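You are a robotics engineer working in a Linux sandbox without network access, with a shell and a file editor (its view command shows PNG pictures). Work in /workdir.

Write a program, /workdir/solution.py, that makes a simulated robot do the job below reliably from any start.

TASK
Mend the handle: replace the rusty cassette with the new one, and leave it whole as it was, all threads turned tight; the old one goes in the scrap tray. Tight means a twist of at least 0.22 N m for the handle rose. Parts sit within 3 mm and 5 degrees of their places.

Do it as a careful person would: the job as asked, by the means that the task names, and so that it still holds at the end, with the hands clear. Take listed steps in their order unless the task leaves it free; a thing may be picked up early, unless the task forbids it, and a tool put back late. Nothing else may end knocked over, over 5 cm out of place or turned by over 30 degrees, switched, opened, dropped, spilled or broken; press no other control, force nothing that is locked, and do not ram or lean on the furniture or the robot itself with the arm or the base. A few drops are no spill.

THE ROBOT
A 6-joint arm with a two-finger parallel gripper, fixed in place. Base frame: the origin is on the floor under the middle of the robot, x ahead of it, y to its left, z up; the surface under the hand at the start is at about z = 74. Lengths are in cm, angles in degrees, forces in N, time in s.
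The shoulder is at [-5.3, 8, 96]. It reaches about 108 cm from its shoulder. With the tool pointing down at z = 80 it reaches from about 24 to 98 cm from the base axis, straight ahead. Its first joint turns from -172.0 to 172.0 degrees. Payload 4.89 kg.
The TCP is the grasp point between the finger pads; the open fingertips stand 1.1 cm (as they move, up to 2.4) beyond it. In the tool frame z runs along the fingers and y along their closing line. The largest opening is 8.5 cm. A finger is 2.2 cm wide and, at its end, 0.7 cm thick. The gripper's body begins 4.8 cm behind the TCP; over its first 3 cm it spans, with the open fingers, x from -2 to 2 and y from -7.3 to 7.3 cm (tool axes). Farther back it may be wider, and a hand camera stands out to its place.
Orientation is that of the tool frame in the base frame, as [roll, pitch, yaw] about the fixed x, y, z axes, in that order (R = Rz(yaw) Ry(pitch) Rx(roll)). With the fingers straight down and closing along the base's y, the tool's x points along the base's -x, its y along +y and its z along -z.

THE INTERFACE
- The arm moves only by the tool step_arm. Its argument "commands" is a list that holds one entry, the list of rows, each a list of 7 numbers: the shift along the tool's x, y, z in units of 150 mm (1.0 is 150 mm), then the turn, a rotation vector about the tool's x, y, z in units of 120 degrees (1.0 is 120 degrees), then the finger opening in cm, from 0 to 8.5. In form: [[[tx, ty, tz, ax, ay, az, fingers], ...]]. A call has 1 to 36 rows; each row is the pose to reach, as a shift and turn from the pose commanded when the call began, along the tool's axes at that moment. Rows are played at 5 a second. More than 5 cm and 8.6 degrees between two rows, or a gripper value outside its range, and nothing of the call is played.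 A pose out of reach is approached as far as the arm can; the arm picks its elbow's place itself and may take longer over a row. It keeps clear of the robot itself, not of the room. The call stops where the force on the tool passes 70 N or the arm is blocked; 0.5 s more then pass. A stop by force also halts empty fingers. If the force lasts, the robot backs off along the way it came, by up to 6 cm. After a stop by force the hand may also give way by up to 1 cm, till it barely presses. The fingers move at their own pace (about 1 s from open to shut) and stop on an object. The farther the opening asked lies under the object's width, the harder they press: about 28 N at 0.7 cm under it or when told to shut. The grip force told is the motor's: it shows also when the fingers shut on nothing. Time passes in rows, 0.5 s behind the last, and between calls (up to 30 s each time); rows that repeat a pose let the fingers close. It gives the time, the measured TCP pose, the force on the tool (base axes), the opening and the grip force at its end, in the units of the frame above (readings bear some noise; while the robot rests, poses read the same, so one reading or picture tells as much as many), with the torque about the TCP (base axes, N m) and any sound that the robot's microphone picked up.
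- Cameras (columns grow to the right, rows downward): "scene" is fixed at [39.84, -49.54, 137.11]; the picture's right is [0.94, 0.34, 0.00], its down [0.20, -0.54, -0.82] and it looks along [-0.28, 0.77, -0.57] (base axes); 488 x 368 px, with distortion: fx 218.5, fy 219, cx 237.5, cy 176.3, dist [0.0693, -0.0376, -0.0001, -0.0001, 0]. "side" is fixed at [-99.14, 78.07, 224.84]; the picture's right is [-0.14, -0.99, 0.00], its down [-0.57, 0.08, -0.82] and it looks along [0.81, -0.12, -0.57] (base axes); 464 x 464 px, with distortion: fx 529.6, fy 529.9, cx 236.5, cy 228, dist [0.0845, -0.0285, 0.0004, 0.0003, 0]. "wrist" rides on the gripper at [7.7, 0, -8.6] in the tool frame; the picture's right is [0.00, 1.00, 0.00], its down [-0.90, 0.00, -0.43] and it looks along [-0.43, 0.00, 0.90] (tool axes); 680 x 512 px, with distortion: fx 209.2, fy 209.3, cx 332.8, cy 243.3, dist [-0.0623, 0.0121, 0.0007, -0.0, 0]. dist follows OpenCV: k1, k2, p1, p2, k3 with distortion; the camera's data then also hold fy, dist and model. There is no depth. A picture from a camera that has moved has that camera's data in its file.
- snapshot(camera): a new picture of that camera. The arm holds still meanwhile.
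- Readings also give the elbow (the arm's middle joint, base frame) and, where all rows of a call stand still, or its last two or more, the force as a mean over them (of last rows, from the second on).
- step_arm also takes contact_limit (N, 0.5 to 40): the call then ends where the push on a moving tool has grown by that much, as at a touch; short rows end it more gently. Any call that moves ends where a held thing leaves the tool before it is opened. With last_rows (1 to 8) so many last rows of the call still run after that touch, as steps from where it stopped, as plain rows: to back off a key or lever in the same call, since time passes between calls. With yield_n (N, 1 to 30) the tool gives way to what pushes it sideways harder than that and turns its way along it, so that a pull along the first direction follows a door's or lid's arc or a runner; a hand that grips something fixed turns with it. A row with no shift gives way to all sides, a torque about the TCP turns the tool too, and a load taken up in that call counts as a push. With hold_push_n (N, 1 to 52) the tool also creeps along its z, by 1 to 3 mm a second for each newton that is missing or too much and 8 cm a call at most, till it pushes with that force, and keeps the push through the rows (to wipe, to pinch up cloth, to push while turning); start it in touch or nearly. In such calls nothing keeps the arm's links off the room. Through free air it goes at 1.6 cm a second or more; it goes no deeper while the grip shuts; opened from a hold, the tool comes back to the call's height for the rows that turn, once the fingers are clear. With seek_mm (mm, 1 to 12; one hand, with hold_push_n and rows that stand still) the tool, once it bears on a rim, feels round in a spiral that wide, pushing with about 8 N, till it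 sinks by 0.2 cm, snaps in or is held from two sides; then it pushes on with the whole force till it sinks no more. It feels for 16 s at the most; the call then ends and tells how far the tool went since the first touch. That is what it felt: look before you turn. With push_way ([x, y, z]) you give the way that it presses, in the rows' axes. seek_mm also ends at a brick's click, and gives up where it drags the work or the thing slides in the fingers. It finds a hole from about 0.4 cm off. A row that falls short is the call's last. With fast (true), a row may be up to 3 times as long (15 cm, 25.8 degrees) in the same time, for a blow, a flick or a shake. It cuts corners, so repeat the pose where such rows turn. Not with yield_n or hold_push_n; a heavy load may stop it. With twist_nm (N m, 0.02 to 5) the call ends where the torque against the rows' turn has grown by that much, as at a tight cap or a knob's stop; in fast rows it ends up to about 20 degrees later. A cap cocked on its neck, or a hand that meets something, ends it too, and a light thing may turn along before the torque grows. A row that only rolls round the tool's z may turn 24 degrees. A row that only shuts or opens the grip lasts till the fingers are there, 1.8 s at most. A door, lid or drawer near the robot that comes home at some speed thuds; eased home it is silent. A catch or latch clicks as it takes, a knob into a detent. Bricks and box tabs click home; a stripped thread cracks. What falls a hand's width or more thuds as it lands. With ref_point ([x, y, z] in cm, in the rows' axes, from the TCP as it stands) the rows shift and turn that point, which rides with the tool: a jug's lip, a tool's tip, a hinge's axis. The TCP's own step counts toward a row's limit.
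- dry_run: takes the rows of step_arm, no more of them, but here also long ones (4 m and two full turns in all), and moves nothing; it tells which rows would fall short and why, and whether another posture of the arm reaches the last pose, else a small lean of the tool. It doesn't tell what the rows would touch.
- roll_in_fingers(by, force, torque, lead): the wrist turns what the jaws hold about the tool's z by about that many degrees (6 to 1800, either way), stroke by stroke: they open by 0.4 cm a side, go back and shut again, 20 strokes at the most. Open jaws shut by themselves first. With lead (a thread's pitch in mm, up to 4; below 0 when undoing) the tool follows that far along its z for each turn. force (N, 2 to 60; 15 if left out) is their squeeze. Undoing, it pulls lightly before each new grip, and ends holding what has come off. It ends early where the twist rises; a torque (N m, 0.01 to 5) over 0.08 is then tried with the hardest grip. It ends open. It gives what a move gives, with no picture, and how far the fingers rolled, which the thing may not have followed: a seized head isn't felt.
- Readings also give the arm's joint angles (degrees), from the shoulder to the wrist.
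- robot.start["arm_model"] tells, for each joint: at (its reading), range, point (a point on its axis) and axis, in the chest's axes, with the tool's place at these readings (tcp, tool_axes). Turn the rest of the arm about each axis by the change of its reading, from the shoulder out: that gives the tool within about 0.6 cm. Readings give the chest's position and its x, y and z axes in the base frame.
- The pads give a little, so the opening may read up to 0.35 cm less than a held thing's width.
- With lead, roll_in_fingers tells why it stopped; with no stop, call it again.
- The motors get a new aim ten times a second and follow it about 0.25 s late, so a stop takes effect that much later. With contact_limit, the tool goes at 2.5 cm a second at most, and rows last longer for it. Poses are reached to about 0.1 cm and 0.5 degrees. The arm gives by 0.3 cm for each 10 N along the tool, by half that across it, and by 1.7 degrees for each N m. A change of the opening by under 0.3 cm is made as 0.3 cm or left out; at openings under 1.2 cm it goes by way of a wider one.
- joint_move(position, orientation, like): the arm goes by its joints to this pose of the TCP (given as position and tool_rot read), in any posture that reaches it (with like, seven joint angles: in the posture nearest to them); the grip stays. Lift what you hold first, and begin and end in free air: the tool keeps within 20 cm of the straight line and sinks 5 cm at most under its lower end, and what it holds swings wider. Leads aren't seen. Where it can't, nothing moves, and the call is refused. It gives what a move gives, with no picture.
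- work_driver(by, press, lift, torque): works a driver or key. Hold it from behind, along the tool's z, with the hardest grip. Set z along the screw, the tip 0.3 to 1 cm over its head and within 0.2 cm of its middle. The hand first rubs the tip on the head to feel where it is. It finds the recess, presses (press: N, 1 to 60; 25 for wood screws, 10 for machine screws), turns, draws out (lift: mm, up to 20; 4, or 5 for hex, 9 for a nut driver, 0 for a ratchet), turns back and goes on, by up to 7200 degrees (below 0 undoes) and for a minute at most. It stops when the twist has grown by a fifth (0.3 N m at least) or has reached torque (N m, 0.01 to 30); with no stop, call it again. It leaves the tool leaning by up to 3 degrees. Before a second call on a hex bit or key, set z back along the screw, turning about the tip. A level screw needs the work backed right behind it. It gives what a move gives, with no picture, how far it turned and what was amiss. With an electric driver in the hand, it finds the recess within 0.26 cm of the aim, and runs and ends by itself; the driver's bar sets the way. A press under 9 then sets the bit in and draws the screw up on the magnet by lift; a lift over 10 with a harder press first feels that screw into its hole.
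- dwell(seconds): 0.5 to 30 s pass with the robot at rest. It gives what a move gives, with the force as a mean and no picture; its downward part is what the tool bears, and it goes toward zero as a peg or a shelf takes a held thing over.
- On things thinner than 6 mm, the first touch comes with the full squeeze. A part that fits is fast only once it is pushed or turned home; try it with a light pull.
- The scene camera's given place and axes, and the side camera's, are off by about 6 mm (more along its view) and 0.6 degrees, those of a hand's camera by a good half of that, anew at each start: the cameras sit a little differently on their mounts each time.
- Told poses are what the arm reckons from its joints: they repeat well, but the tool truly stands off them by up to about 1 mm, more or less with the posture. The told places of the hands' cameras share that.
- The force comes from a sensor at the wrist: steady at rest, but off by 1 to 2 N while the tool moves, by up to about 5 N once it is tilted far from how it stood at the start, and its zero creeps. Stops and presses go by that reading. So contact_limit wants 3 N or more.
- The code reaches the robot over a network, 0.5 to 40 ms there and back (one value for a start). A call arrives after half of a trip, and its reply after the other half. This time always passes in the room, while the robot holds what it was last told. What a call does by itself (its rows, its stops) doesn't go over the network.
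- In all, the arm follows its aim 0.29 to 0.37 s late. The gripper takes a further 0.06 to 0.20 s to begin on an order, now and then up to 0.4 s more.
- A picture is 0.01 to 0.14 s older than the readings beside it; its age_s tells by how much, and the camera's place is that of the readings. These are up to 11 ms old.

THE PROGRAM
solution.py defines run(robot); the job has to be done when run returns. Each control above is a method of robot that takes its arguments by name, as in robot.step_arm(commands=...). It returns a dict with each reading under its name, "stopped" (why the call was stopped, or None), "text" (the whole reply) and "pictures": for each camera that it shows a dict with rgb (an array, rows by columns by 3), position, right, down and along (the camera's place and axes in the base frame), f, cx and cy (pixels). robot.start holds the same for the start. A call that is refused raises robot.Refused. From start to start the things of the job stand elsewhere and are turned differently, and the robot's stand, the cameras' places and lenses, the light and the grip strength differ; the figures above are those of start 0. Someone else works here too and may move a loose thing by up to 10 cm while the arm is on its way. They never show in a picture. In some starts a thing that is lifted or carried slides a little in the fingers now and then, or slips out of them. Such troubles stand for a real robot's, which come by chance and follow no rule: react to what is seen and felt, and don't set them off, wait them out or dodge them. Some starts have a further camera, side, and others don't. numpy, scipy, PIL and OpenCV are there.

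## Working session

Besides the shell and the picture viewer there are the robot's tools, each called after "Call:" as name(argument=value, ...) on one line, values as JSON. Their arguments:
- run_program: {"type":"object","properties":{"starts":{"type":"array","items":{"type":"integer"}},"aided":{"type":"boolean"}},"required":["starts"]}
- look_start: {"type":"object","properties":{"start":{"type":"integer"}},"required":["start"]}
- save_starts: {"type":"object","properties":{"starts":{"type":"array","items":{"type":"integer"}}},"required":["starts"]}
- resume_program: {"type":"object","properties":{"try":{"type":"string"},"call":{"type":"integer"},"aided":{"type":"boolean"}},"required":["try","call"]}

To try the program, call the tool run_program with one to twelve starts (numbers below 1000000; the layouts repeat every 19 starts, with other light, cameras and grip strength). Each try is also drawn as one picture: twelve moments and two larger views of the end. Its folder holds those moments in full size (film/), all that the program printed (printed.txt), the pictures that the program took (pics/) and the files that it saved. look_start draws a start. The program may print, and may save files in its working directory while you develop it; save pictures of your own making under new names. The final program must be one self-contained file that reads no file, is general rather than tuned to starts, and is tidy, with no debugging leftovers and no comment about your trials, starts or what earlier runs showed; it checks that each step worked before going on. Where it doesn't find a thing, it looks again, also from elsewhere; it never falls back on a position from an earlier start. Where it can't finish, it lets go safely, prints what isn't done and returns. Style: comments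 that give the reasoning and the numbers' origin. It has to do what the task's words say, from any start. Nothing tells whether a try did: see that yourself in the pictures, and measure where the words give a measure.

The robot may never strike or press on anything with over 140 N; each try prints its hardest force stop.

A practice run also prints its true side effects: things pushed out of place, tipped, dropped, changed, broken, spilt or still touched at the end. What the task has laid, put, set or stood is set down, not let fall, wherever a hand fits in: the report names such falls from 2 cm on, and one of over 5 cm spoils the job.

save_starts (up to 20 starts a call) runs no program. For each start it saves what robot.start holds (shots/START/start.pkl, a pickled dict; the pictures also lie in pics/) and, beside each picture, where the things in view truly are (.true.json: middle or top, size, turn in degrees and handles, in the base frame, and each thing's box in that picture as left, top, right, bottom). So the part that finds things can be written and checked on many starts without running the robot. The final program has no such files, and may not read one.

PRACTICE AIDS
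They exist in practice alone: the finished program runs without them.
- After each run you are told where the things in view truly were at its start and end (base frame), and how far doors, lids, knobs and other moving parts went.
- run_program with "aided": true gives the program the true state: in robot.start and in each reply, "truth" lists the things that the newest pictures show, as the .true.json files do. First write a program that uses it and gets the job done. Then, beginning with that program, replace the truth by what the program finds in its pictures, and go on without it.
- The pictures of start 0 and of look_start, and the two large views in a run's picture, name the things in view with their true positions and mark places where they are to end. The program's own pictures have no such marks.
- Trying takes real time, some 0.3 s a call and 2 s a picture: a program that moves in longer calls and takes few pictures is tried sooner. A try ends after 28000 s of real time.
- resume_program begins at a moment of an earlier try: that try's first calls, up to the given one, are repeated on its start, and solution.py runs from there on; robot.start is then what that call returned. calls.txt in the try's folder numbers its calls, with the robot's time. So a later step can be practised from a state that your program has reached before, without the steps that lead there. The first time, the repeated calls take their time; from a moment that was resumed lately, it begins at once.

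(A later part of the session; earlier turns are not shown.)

View /workdir/v/wrist_0.png

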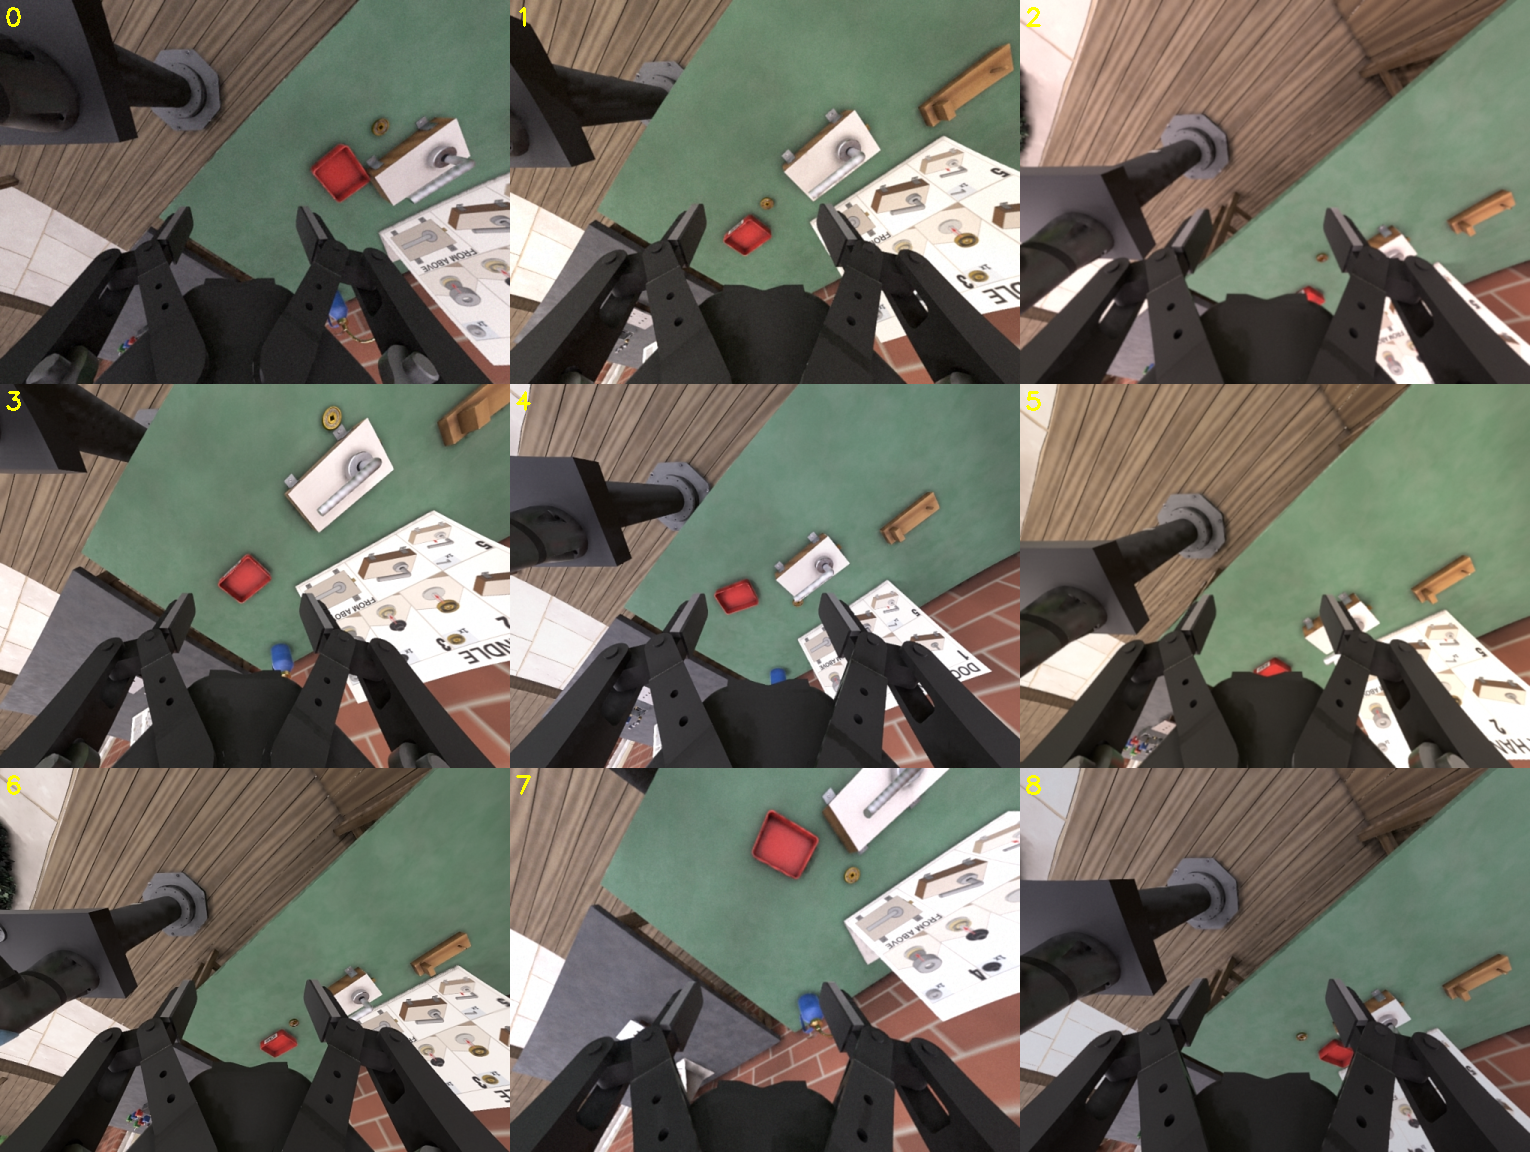

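View /workdir/v/wrist_9.png

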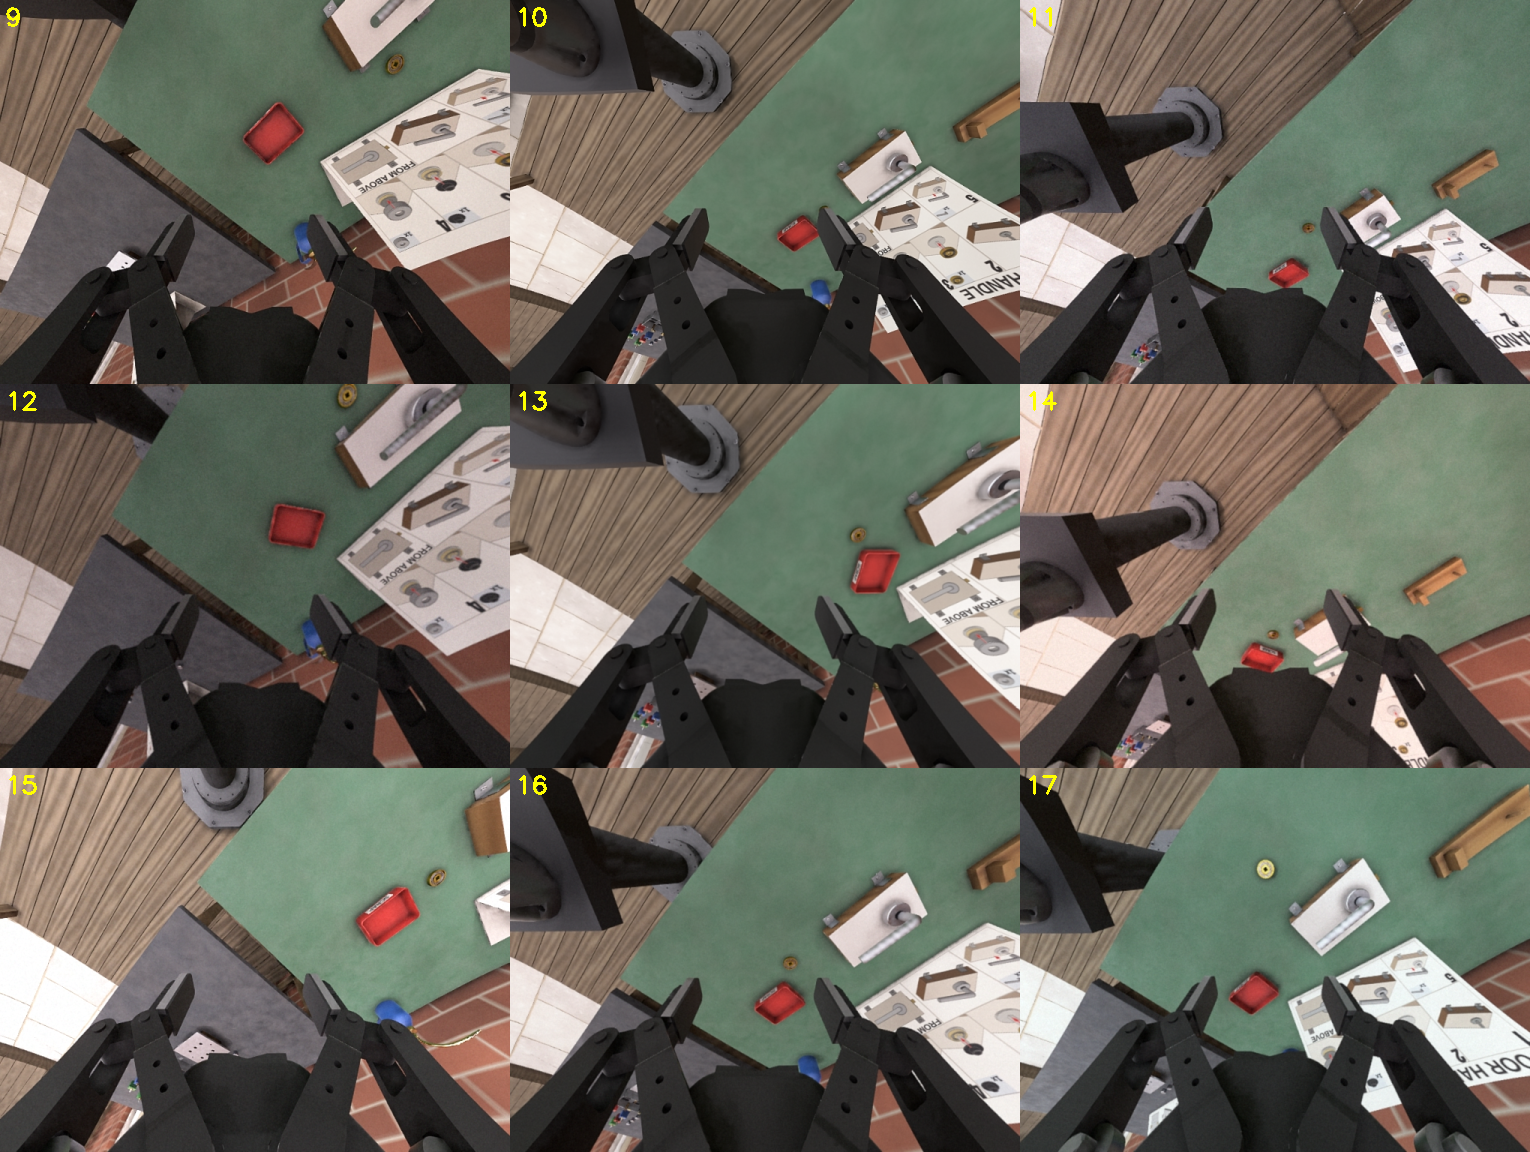

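View /workdir/v/scene_0.png

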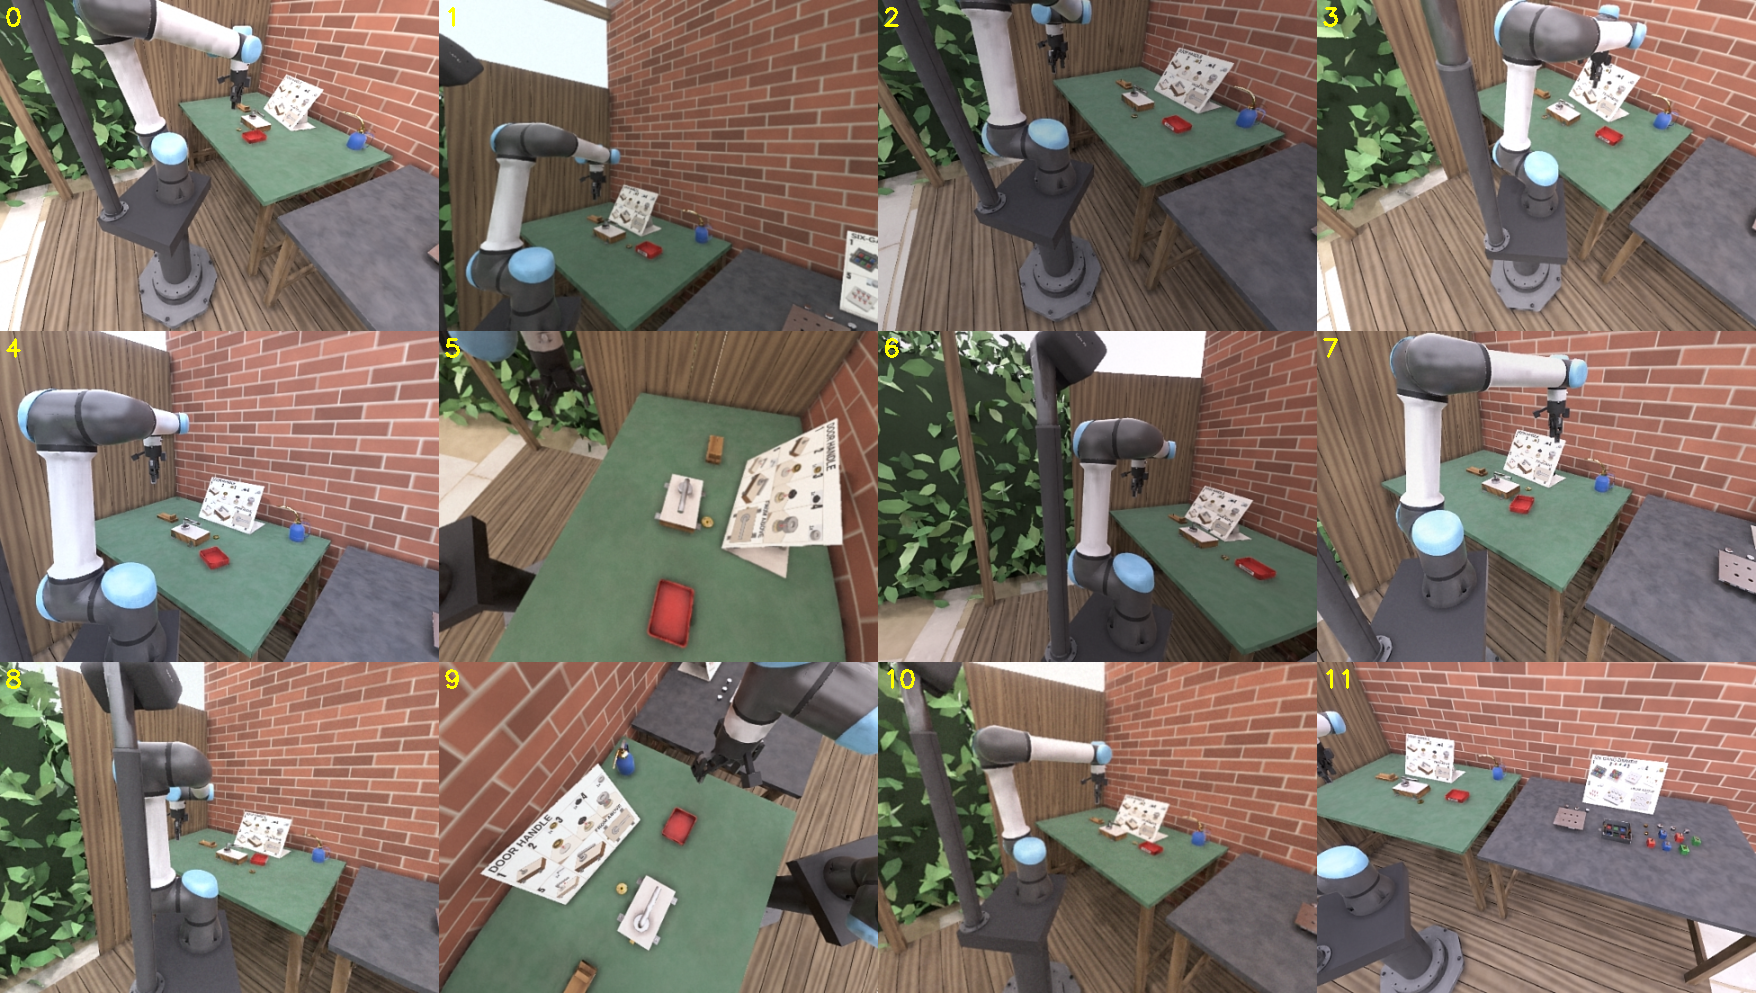

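```bash
cd /workdir; cat > lib0.py <<'EOF'
import numpy as np, cv2, pickle, json
from scipy.spatial.transform import Rotation as Rot

def rpy(r): return Rot.from_euler('xyz', r, degrees=True).as_matrix()
def Rz(a): return Rot.from_euler('z', a, degrees=True).as_matrix()
def Ry(a): return Rot.from_euler('y', a, degrees=True).as_matrix()
def Rx(a): return Rot.from_euler('x', a, degrees=True).as_matrix()
DOWN=np.diag([-1.,1.,-1.])
def down(yaw, tilt=0):
    # yaw: heading from the camera toward the fingers
    return Rz(yaw)@DOWN@Ry(tilt)

class Arm:
    def __init__(s, robot):
        s.r=robot; s.last=robot.start; s.grip=8.5; s.sync(); s.n=0
    def sync(s):
        s.p=np.array(s.last['position'],float); s.R=rpy(s.last['tool_rot'])
    @property
    def pos(s): return np.array(s.last['position'],float)
    @property
    def rot(s): return rpy(s.last['tool_rot'])
    def show(s,tag):
        l=s.last
        print(tag,'t',l['time'],'p',l['position'],'r',l['tool_rot'],'F',l['force'],'T',l['wrist_torque'],'w',l['gripper_width'],l['finger_force'],'stop',l['stopped'], 'j',l['joint angles'])
        extra=[x for x in l['text'].split('\n') if x.split(':')[0] not in ('time','position','tool_rot','force','wrist_torque','gripper_width','finger_force','joint angles','elbow','chest position','chest axes')]
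        if extra: print('     ',extra)
    def rows(s,poses,**kw):
        rows=[]
        for p,R,g in poses:
            rows.append([*(s.R.T@(p-s.p)/15), *(Rot.from_matrix(s.R.T@R).as_rotvec(degrees=True)/120), g])
        s.last=s.r.step_arm(commands=[[list(map(float,r)) for r in rows]],**kw)
        if s.last['stopped'] or any(k in kw for k in('hold_push_n','yield_n')): s.sync()
        else: s.p,s.R=np.array(poses[-1][0],float),poses[-1][1]
        s.grip=poses[-1][2]
        return s.last
    def move(s,p=None,R=None,g=None,step=3.5,astep=8,hold=0,tag='move',**kw):
        p=s.p if p is None else np.array(p,float); R=s.R if R is None else R; g=s.grip if g is None else g
        rv=Rot.from_matrix(s.R.T@R).as_rotvec(degrees=True)
        n=int(max(1,np.ceil(np.linalg.norm(p-s.p)/step),np.ceil(np.linalg.norm(rv)/astep)))
        poses=[(s.p+(p-s.p)*k/n, s.R@Rot.from_rotvec(rv*k/n,degrees=True).as_matrix(), g) for k in range(1,n+1)]
        poses+=[poses[-1]]*hold
        for i in range(0,len(poses),20):
            s.rows(poses[i:i+20],**kw)
            if s.last['stopped']: break
        s.show(tag)
        return s.last
    def snap(s,name=None,cam='wrist'):
        r=s.r.snapshot(camera=cam)
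        pic=r['pictures'][cam]
        if name:
            pickle.dump(dict(pic=pic,pos=s.last['position'],rot=s.last['tool_rot'],truth=r.get('truth')),open(f'{name}.pkl','wb'))
        return pic
def truth(r):
    t=r.get('truth')
    if isinstance(t,dict): t=t.get('things',t)
    return {o['name']:o for o in t}
EOF
cat > main0.py <<'EOF'
def run(robot):
    a=Arm(robot)
    print(robot.start.keys()); print(robot.start['truth'])
    T=truth(robot.start)
    c=np.array(T['handle rose']['centre']); 
    lf=np.array([39,85.5,87.3]); n=Rz(-57)@np.array([0,-1,0.])
    yaw=33
    a.move([c[0],c[1]-8,105],down(yaw))
    a.snap('a1')
    # leaflet
    for k,(dx,dz) in enumerate([(0,0),(-11,3),(11,3),(-11,-6),(11,-6)]):
        t=Rz(-57)@np.array([1,0,0.])
        p=lf+n*15+t*dx+[0,0,9+dz]
        a.move(p,down(yaw,-35))
        a.snap(f'l{k}')
    a.move([c[0],c[1],100],down(45))
    a.snap('a2')
    a.move([c[0],c[1],90],down(45))
    a.snap('a3')
    a.move([c[0]-6,c[1]-6,88],down(45,-25))
    a.snap('a4')
    a.move([c[0]-6,c[1]-6,95],down(45,0))
    a.move([3,55.6,82],down(45,0))
    a.snap('a5')
    a.move([3,55.6,95],down(45,0))
    a.move([c[0]-18,c[1]+18,95],down(45,0))
    a.snap('a6')
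    a.move([c[0]-20,c[1]+15,86],down(45,-15))
    a.snap('a7')
EOF
cat lib0.py main0.py > solution.py
```

```text
(no output)
```

Call:
run_program(starts=[17], aided=true)

```text
start 17: the program ran to its end; ended at 26 s after 26 calls; force stops 0; side effects: none; picture: runs/002_start17/film.png
truly, at the start (base frame, cm): cassette middle [3.0, 55.6, 74.4], turned 33.0 degrees; nylon bush middle [9.2, 75.7, 80.2], turned -45.0 degrees; handle rose middle [9.2, 75.7, 79.3], turned -45.0 degrees; door lever middle [13.3, 71.6, 83.0], turned -45.0 degrees; lev scrap top [38.2, 51.6, 74.4], turned -45.0 degrees; scrap tray middle [38.2, 51.6, 75.5], turned -45.0 degrees; leaflet middle [39.0, 85.5, 87.3], turned -57.0 degrees
truly, at the end (base frame, cm): cassette middle [3.0, 55.6, 74.4], turned 33.0 degrees; nylon bush middle [9.2, 75.7, 80.2], turned -45.0 degrees; handle rose middle [9.2, 75.7, 79.3], turned -45.0 degrees; door lever middle [13.3, 71.6, 83.0], turned -45.0 degrees; lev scrap top [38.2, 51.6, 74.4], turned -45.0 degrees; lever rest middle [-3.9, 101.5, 76.1], turned -45.0 degrees
e t 9.6 p [20.44, 86.46, 90.29] r [-179.8, 34.9, -147.0] F [-0.8, -1.1, 0.1] T [0.13, -0.1, -0.03] w 8.52 0.0 stop None j [78.2, 51.8, 0.0, 63.2, 141.0, 114.1, 39.6]
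      ["joints allow a turn about the tool's z of: [130.0, -210.0]"]
move t 11.7 p [32.43, 68.08, 90.31] r [179.9, 35.0, -146.9] F [-0.8, 0.1, -0.2] T [-0.01, -0.11, -0.09] w 8.52 0.1 stop None j [63.8, 33.4, 0.0, 99.2, 163.6, 107.0, 26.0]
      ["joints allow a turn about the tool's z of: [150.0, -200.0]"]
move t 14.1 p [9.13, 75.61, 100.02] r [-180.0, 0.0, -135.0] F [0.0, -0.3, -0.2] T [0.04, 0.01, 0.02] w 8.52 0.0 stop None j [77.4, 37.1, 0.0, 61.2, 98.4, 90.0, 32.4]
      ["joints allow a turn about the tool's z of: [140.0, -200.0]"]
move t 15.4 p [9.18, 75.71, 89.96] r [179.9, 0.0, -135.0] F [-0.1, 0.0, 0.0] T [0.0, 0.0, 0.01] w 8.52 0.0 stop None j [77.4, 41.0, 0.0, 69.7, 110.7, 89.9, 32.4]
      ["joints allow a turn about the tool's z of: [140.0, -200.0]"]
move t 16.9 p [3.23, 69.62, 87.97] r [-179.7, 24.9, -134.7] F [-0.5, -0.2, -0.9] T [0.07, -0.1, -0.02] w 8.52 0.0 stop None j [86.9, 32.0, 0.0, 98.4, 149.4, 106.5, 38.9]
      ["joints allow a turn about the tool's z of: [130.0, -210.0]"]
move t 18.4 p [3.18, 69.69, 95.0] r [-179.9, 0.1, -134.8] F [-0.2, -0.2, -0.1] T [0.0, -0.05, 0.0] w 8.52 0.1 stop None j [81.3, 30.6, 0.0, 79.4, 110.0, 90.2, 36.1]
      ["joints allow a turn about the tool's z of: [130.0, -210.0]"]
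move t 20.3 p [2.97, 55.55, 81.99] r [-179.9, 0.1, -134.8] F [0.2, 0.6, 0.2] T [-0.1, 0.02, 0.01] w 8.52 0.0 stop None j [79.2, 23.9, 0.0, 113.0, 137.0, 90.1, 34.0]
      ["joints allow a turn about the tool's z of: [140.0, -210.0]"]
move t 21.8 p [3.01, 55.55, 94.97] r [-179.9, 0.1, -134.8] F [-0.3, 0.1, -0.4] T [-0.04, -0.04, 0.01] w 8.52 0.1 stop None j [79.2, 12.7, 0.0, 105.1, 117.8, 90.1, 34.0]
      ["joints allow a turn about the tool's z of: [140.0, -210.0]"]
move t 24.8 p [-7.17, 88.39, 94.94] r [-180.0, 0.1, -134.8] F [0.2, 0.1, -0.4] T [-0.01, 0.02, 0.01] w 8.52 0.1 stop None j [89.9, 72.5, 0.0, 2.2, 74.8, 90.1, 44.7]
      ['out of reach, approached as far as the arm can: row 11 (row 11: joint 3 at its end (1 is at the shoulder); short by 2.2 cm and 0.0 degrees)', "joints allow a turn about the tool's z of: [130.0, -220.0]"]
move t 26.3 p [-9.17, 85.45, 86.05] r [180.0, 15.1, -135.0] F [0.2, 0.2, -0.3] T [-0.03, 0.0, -0.03] w 8.52 0.1 stop None j [94.3, 55.8, 0.0, 52.4, 118.1, 101.3, 48.3]
      ["joints allow a turn about the tool's z of: [120.0, -220.0]"]
```

```bash
cd /workdir; ls -R runs/002_start17; head -c 5000 runs/002_start17/printed.txt; cat runs/002_start17/calls.txt | cut -c1-200 | head -30
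```

```text
runs/002_start17:
a1.pkl
a2.pkl
a3.pkl
a4.pkl
a5.pkl
a6.pkl
a7.pkl
calls.txt
film
film.png
l0.pkl
l1.pkl
l2.pkl
l3.pkl
l4.pkl
pics
printed.txt
solution.py

runs/002_start17/film:
00_0s.png
01_0s.png
02_5s.png
03_5s.png
04_12s.png
05_12s.png
06_17s.png
07_17s.png
08_25s.png
09_25s.png
10_26s.png
11_26s.png

runs/002_start17/pics:
000_scene.json
000_scene.png
000_side.json
000_side.png
000_wrist.json
000_wrist.png
002_wrist.json
002_wrist.png
004_wrist.json
004_wrist.png
007_wrist.json
007_wrist.png
009_wrist.json
009_wrist.png
011_wrist.json
011_wrist.png
014_wrist.json
014_wrist.png
016_wrist.json
016_wrist.png
018_wrist.json
018_wrist.png
021_wrist.json
021_wrist.png
024_wrist.json
024_wrist.png
028_wrist.json
028_wrist.png
030_wrist.json
030_wrist.png
dict_keys(['stopped', 'text', 'time', 'position', 'tool_rot', 'force', 'wrist_torque', 'gripper_width', 'finger_force', 'joint angles', 'elbow', 'chest position', 'chest axes', 'truth', 'pictures', 'arm_model'])
[{'name': 'cassette', 'centre': [3.0, 55.6, 74.4], 'size': [3.8, 3.8, 0.8], 'yaw': 33.0, 'tilt': 0, 'foot_top_z': [74.0, 74.8]}, {'name': 'nylon bush', 'centre': [9.2, 75.7, 80.2], 'size': [3.7, 3.7, 1.2], 'yaw': -45.0, 'tilt': 0, 'foot_top_z': [79.6, 80.8]}, {'name': 'handle rose', 'centre': [9.2, 75.7, 79.3], 'size': [5.2, 5.2, 1.6], 'yaw': -45.0, 'tilt': 0, 'foot_top_z': [78.5, 80.1]}, {'name': 'door lever', 'centre': [13.3, 71.6, 83.0], 'size': [13.4, 1.9, 4.4], 'yaw': -45.0, 'tilt': 0, 'foot_top_z': [80.8, 85.2]}, {'name': 'lev scrap', 'top': [38.2, 51.6, 74.4], 'size': [12.4, 9.4], 'yaw': -45.0}, {'name': 'scrap tray', 'centre': [38.2, 51.6, 75.5], 'size': [13.0, 10.0, 3.0], 'yaw': -45.0, 'tilt': 0, 'foot_top_z': [74.0, 77.0]}, {'name': 'leaflet', 'centre': [39.0, 85.5, 87.3], 'size': [42.0, 19.3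, 26.5], 'yaw': -57.0, 'tilt': 0, 'foot_top_z': [74.0, 100.5]}]
move t 1.7 p [9.18, 67.71, 104.98] r [179.9, -0.1, -147.1] F [0.5, -0.3, -0.2] T [0.04, 0.07, -0.01] w 8.52 0.0 stop None j [75.8, 24.5, 0.0, 73.5, 98.0, 89.8, 42.9]
      ["joints allow a turn about the tool's z of: [130.0, -210.0]"]
move t 3.8 p [26.42, 77.33, 96.28] r [-179.7, 34.6, -147.0] F [-1.0, -0.1, 0.3] T [-0.01, -0.12, -0.09] w 8.52 0.0 stop None j [71.8, 37.2, 0.0, 80.7, 146.0, 111.1, 33.5]
      ["joints allow a turn about the tool's z of: [140.0, -200.0]"]
move t 5.3 p [20.45, 86.51, 99.29] r [-179.6, 34.8, -147.0] F [-1.1, -0.8, -0.8] T [0.14, -0.2, -0.04] w 8.52 0.0 stop None j [78.2, 47.1, 0.0, 57.9, 130.8, 114.1, 39.7]
      ["joints allow a turn about the tool's z of: [130.0, -210.0]"]
move t 7.5 p [32.41, 68.05, 99.31] r [179.9, 35.0, -146.9] F [-1.3, 0.0, -1.0] T [0.04, -0.22, -0.12] w 8.52 0.1 stop None j [63.8, 26.0, 0.0, 95.1, 152.1, 107.0, 26.0]
      ["joints allow a turn about the tool's z of: [150.0, -200.0]"]
move t 9.6 p [20.44, 86.46, 90.29] r [-179.8, 34.9, -147.0] F [-0.8, -1.1, 0.1] T [0.13, -0.1, -0.03] w 8.52 0.0 stop None j [78.2, 51.8, 0.0, 63.2, 141.0, 114.1, 39.6]
      ["joints allow a turn about the tool's z of: [130.0, -210.0]"]
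move t 11.7 p [32.43, 68.08, 90.31] r [179.9, 35.0, -146.9] F [-0.8, 0.1, -0.2] T [-0.01, -0.11, -0.09] w 8.52 0.1 stop None j [63.8, 33.4, 0.0, 99.2, 163.6, 107.0, 26.0]
      ["joints allow a turn about the tool's z of: [150.0, -200.0]"]
move t 14.1 p [9.13, 75.61, 100.02] r [-180.0, 0.0, -135.0] F [0.0, -0.3, -0.2] T [0.04, 0.01, 0.02] w 8.52 0.0 stop None j [77.4, 37.1, 0.0, 61.2, 98.4, 90.0, 32.4]
      ["joints allow a turn about the tool's z of: [140.0, -200.0]"]
move t 15.4 p [9.18, 75.71, 89.96] r [179.9, 0.0, -135.0] F [-0.1, 0.0, 0.0] T [0.0, 0.0, 0.01] w 8.52 0.0 stop None j [77.4, 41.0, 0.0, 69.7, 110.7, 89.9, 32.4]
      ["joints allow a turn about the tool's z of: [140.0, -200.0]"]
move t 16.9 p [3.23, 69.62, 87.97] r [-179.7, 24.9, -134.7] F [-0.5, -0.2, -0.9] T [0.07, -0.1, -0.02] w 8.52 0.0 stop None j [86.9, 32.0, 0.0, 98.4, 149.4, 106.5, 38.9]
      ["joints allow a turn about the tool's z of: [130.0, -210.0]"]
move t 18.4 p [3.18, 69.69, 95.0] r [-179.9, 0.1, -134.8] F [-0.2, -0.2, -0.1] T [0.0, -0.05, 0.0] w 8.52 0.1 stop None j [81.3, 30.6, 0.0, 79.4, 110.0, 90.2, 36.1]
      ["joints allow a turn about the tool's z of: [130.0, -210.0]"]
move t 20.3 p [2.97, 55.55, 81.99] r [-179.9, 0.1, -134.8] F [0.2, 0.6, 0.2] T [-0.1, 0.02, 0.01] w 8.52 0.0 stop None j [79.2, 23.9, 0.0, 113.0, 137.0, 90.1, 34.0]
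      ["joints allow a turn about the tool's z of: [140.0, -210.0]"]
move t 21.8 p [3.01, 55.55, 94.97] r [-179.9, 0.1, -134.8] F [-0.3, 0.1, -0.4] T [-0.04, -0.04, 0.01] w 8.52 0.1 stop None j [79.2, 12.7, 0.0, 105.1, 117.8, 90.1, 34.0]
      ["joints allow a turn about the tool's z of: [140.0, -210.0]"]
move t 24.8 p [-7.17, 88.39, 94.94] r [-180.0, 0.1, -134.8] F [0.2, 0.1, -0.4] T [-0.01, 0.02, 0.01] w 8.52 0.1 stop None j [89.9, 72.5, 0.0, 2.2, 74.8, 90.1, 44.7]
      ['out of reach, approached as far as the arm can: row 11 (row 11: joint 3 at its end (1 is at the shoulder); short by 2.2 cm and 0.0 degrees)', "joints allow a turn about the tool's z of: [130.0, -220.0]"]
move t 26.3 p [-9.17, 85.45, 86.05] r [180.0, 15.1, -135.0] F [0.2, 0.2, -0.3] T [-0.03, 0.0, -0.03] w 8.52 0.1 stop None j [94.3, 55.8, 0.0, 52.4, 118.1, 101.3, 48.3]
      ["joints allow a turn about the tool's z of: [120.0, -220.0]"]
1 1.7 s step_arm
2 1.7 s snapshot
3 3.8 s step_arm
4 3.8 s snapshot
5 5.3 s step_arm
6 5.3 s snapshot
7 7.5 s step_arm
8 7.5 s snapshot
9 9.6 s step_arm
10 9.6 s snapshot
11 11.7 s step_arm
12 11.7 s snapshot
13 14.1 s step_arm
14 14.1 s snapshot
15 15.4 s step_arm
16 15.4 s snapshot
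17 16.9 s step_arm
18 16.9 s snapshot
19 18.4 s step_arm
20 20.3 s step_arm
21 20.3 s snapshot
22 21.8 s step_arm
23 24.8 s step_arm
24 24.8 s snapshot
25 26.3 s step_arm
26 26.3 s snapshot
```

```bash
cd /workdir; cat > viewlib.py <<'EOF'
import pickle, cv2, numpy as np
def load(f): return pickle.load(open(f,'rb'))
def project(pic,P):
    P=np.atleast_2d(np.asarray(P,float))-pic['position']
    z=P@pic['along']; x=P@pic['right']/z; y=P@pic['down']/z
    k1,k2,p1,p2,k3=pic['dist']; r2=x*x+y*y; d=1+k1*r2+k2*r2*r2+k3*r2**3
    xd=x*d+2*p1*x*y+p2*(r2+2*x*x); yd=y*d+p1*(r2+2*y*y)+2*p2*x*y
    return np.stack([pic['f']*xd+pic['cx'],pic['fy']*yd+pic['cy']],-1)
def ortho(pic,c,u,v,w,h,res):
    xs=(np.arange(int(w/res))-int(w/res)/2+.5)*res; ys=(np.arange(int(h/res))-int(h/res)/2+.5)*res
    X,Y=np.meshgrid(xs,ys)
    P=np.array(c)+X[...,None]*np.array(u)+Y[...,None]*np.array(v)
    q=project(pic,P.reshape(-1,3)).reshape(*X.shape,2).astype(np.float32)
    return cv2.remap(pic['rgb'],q[...,0],q[...,1],cv2.INTER_CUBIC)
def save(f,im): cv2.imwrite(f,im[...,::-1] if im.ndim==3 else im)
def grid(ims,nc):
    ims=list(ims)
    while len(ims)%nc: ims.append(np.zeros_like(ims[0]))
    return np.vstack([np.hstack(ims[j:j+nc]) for j in range(0,len(ims),nc)])
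EOF
python3 -c "
from viewlib import *
R='runs/002_start17/'
save('v/l.png',grid([load(R+f'{n}.pkl')['pic']['rgb'][::-1,::-1] for n in ['l0','l1','l2','l3','l4','a1']],2))
save('v/a.png',grid([load(R+f'{n}.pkl')['pic']['rgb'] for n in ['a2','a3','a4','a5','a6','a7']],2))
print(load(R+'a6.pkl')['truth'])
"
```

```text
[{'name': 'cassette', 'centre': [3.0, 55.6, 74.4], 'size': [3.8, 3.8, 0.8], 'yaw': 33.0, 'tilt': 0, 'foot_top_z': [74.0, 74.8]}, {'name': 'nylon bush', 'centre': [9.2, 75.7, 80.2], 'size': [3.7, 3.7, 1.2], 'yaw': -45.0, 'tilt': 0, 'foot_top_z': [79.6, 80.8]}, {'name': 'handle rose', 'centre': [9.2, 75.7, 79.3], 'size': [5.2, 5.2, 1.6], 'yaw': -45.0, 'tilt': 0, 'foot_top_z': [78.5, 80.1]}, {'name': 'door lever', 'centre': [13.3, 71.6, 83.0], 'size': [13.4, 1.9, 4.4], 'yaw': -45.0, 'tilt': 0, 'foot_top_z': [80.8, 85.2]}, {'name': 'lev scrap', 'top': [38.2, 51.6, 74.4], 'size': [12.4, 9.4], 'yaw': -45.0}, {'name': 'lever rest', 'centre': [-3.9, 101.5, 76.1], 'size': [16.0, 6.0, 4.3], 'yaw': -45.0, 'tilt': 0, 'foot_top_z': [74.0, 78.3]}]
```

View /workdir/v/l.png

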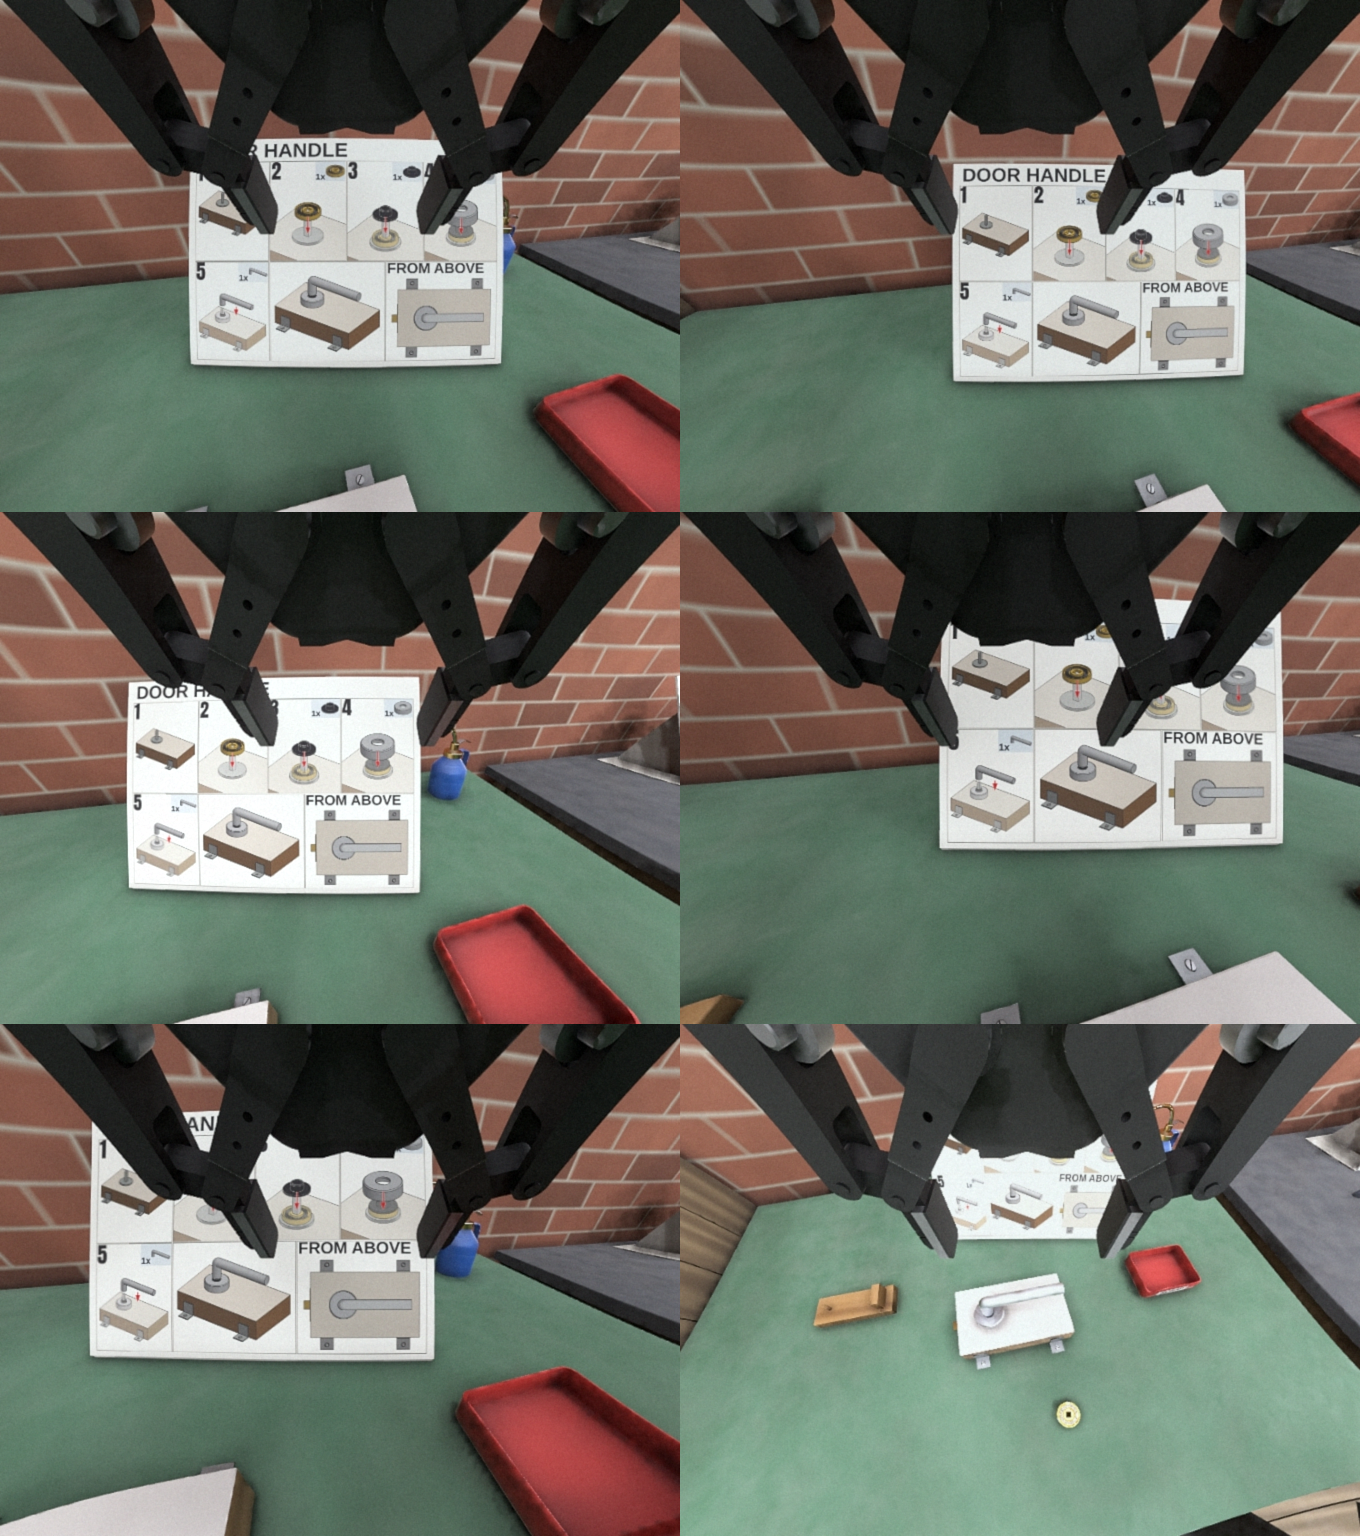

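View /workdir/v/a.png

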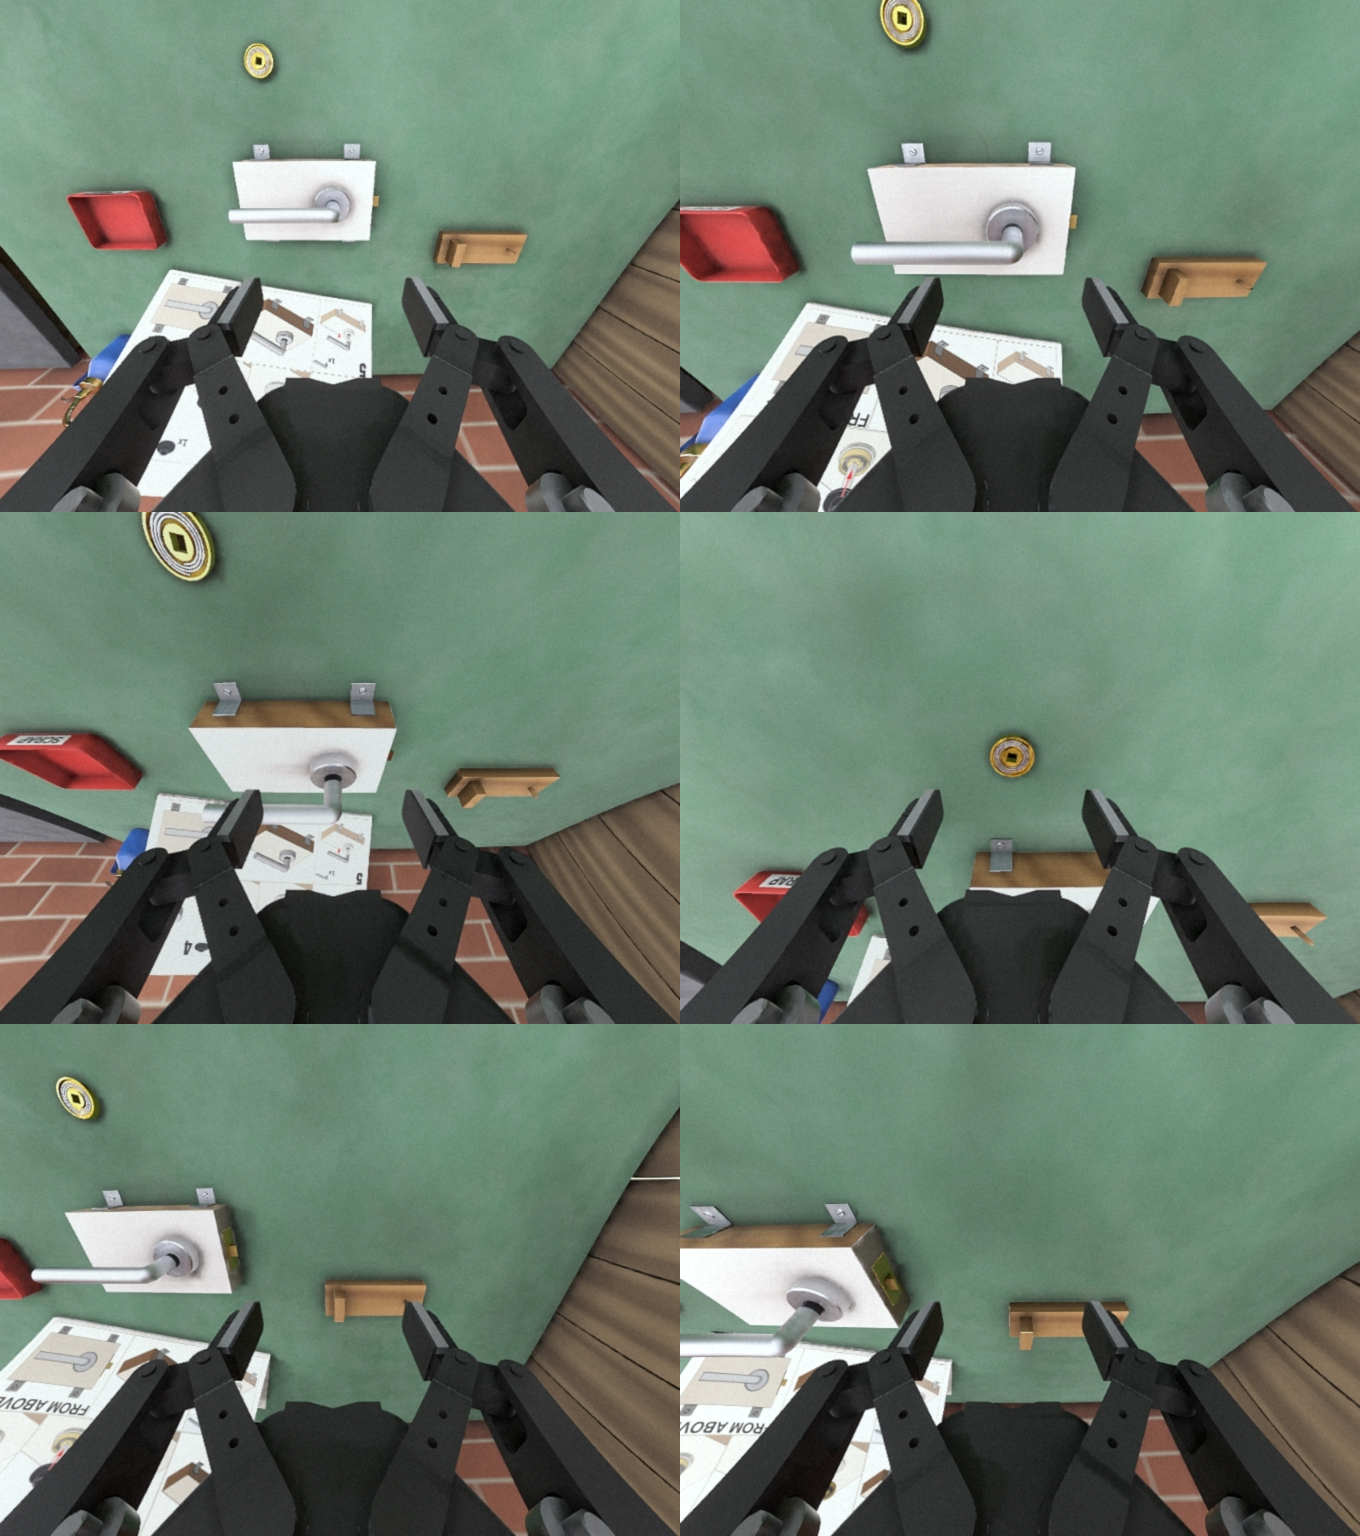

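```bash
cd /workdir; cat > /tmp/a.py <<'EOF'
from viewlib import *
import json,glob
for s in range(19):
    d=load(f'shots/{s}/start.pkl'); m=d['arm_model']
    seen={}
    for f in glob.glob(f'shots/{s}/pics/*.true.json'):
        for o in json.load(open(f))['things']: seen.setdefault(o['name'],o)
    b=np.array(m['point'][0][:2]); c=np.array(seen['handle rose']['centre'][:2]); y=np.radians(seen['handle rose']['yaw'])
    R=np.array([[np.cos(y),-np.sin(y)],[np.sin(y),np.cos(y)]])
    k=np.array(seen['cassette']['centre'][:2]); t=np.array(seen['lev scrap']['top'][:2])
    w=d['pictures']['wrist']
    print(s,b,'rose r %.1f'%np.linalg.norm(c-b),'cass r %.1f'%np.linalg.norm(k-b),'tray r %.1f'%np.linalg.norm(t-b),'| door frame: base',(R.T@(b-c)).round(1),'cass',(R.T@(k-c)).round(1),'tray',(R.T@(t-c)).round(1),'start',(R.T@(np.array(d['position'][:2])-c)).round(1), w['f'],w['cx'],w['cy'],w['dist'][:2], (w['position']-d['position']).round(2), w['along'].round(3))
P=np.array(m['point']); print(np.linalg.norm(np.diff(P,axis=0),axis=1), m)
R='runs/002_start17/'
c=np.array([9.2,75.7,78.4]); u=np.array([1,-1,0])/2**.5; v=np.array([-1,-1,0])/2**.5
ims=[]
for n in ['a2','a3','a4','a6']:
    im=ortho(load(R+n+'.pkl')['pic'],c+u*5,u,v,28,20,0.04)
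    for x in range(-8,19): cv2.line(im,(int((x-5+14)/.04),0),(int((x-5+14)/.04),20 if x%5==0 else 8),(255,0,0),1)
    for y in range(-10,10): cv2.line(im,(0,int((y+10)/.04)),(20 if y%5==0 else 8,int((y+10)/.04)),(255,0,0),1)
    ims.append(im)
save('v/o.png',grid(ims,2))
EOF
PYTHONPATH=. python3 /tmp/a.py
```

```text
Traceback (most recent call last):
  File "/tmp/a.py", line 1, in <module>
    from viewlib import *
  File "/workdir/viewlib.py", line 1, in <module>
    import pickle, cv2, numpy as np
ModuleNotFoundError: No module named 'cv2'
```

View /workdir/v/o.png

```text
The path /workdir/v/o.png does not exist. Please provide a valid path.
```

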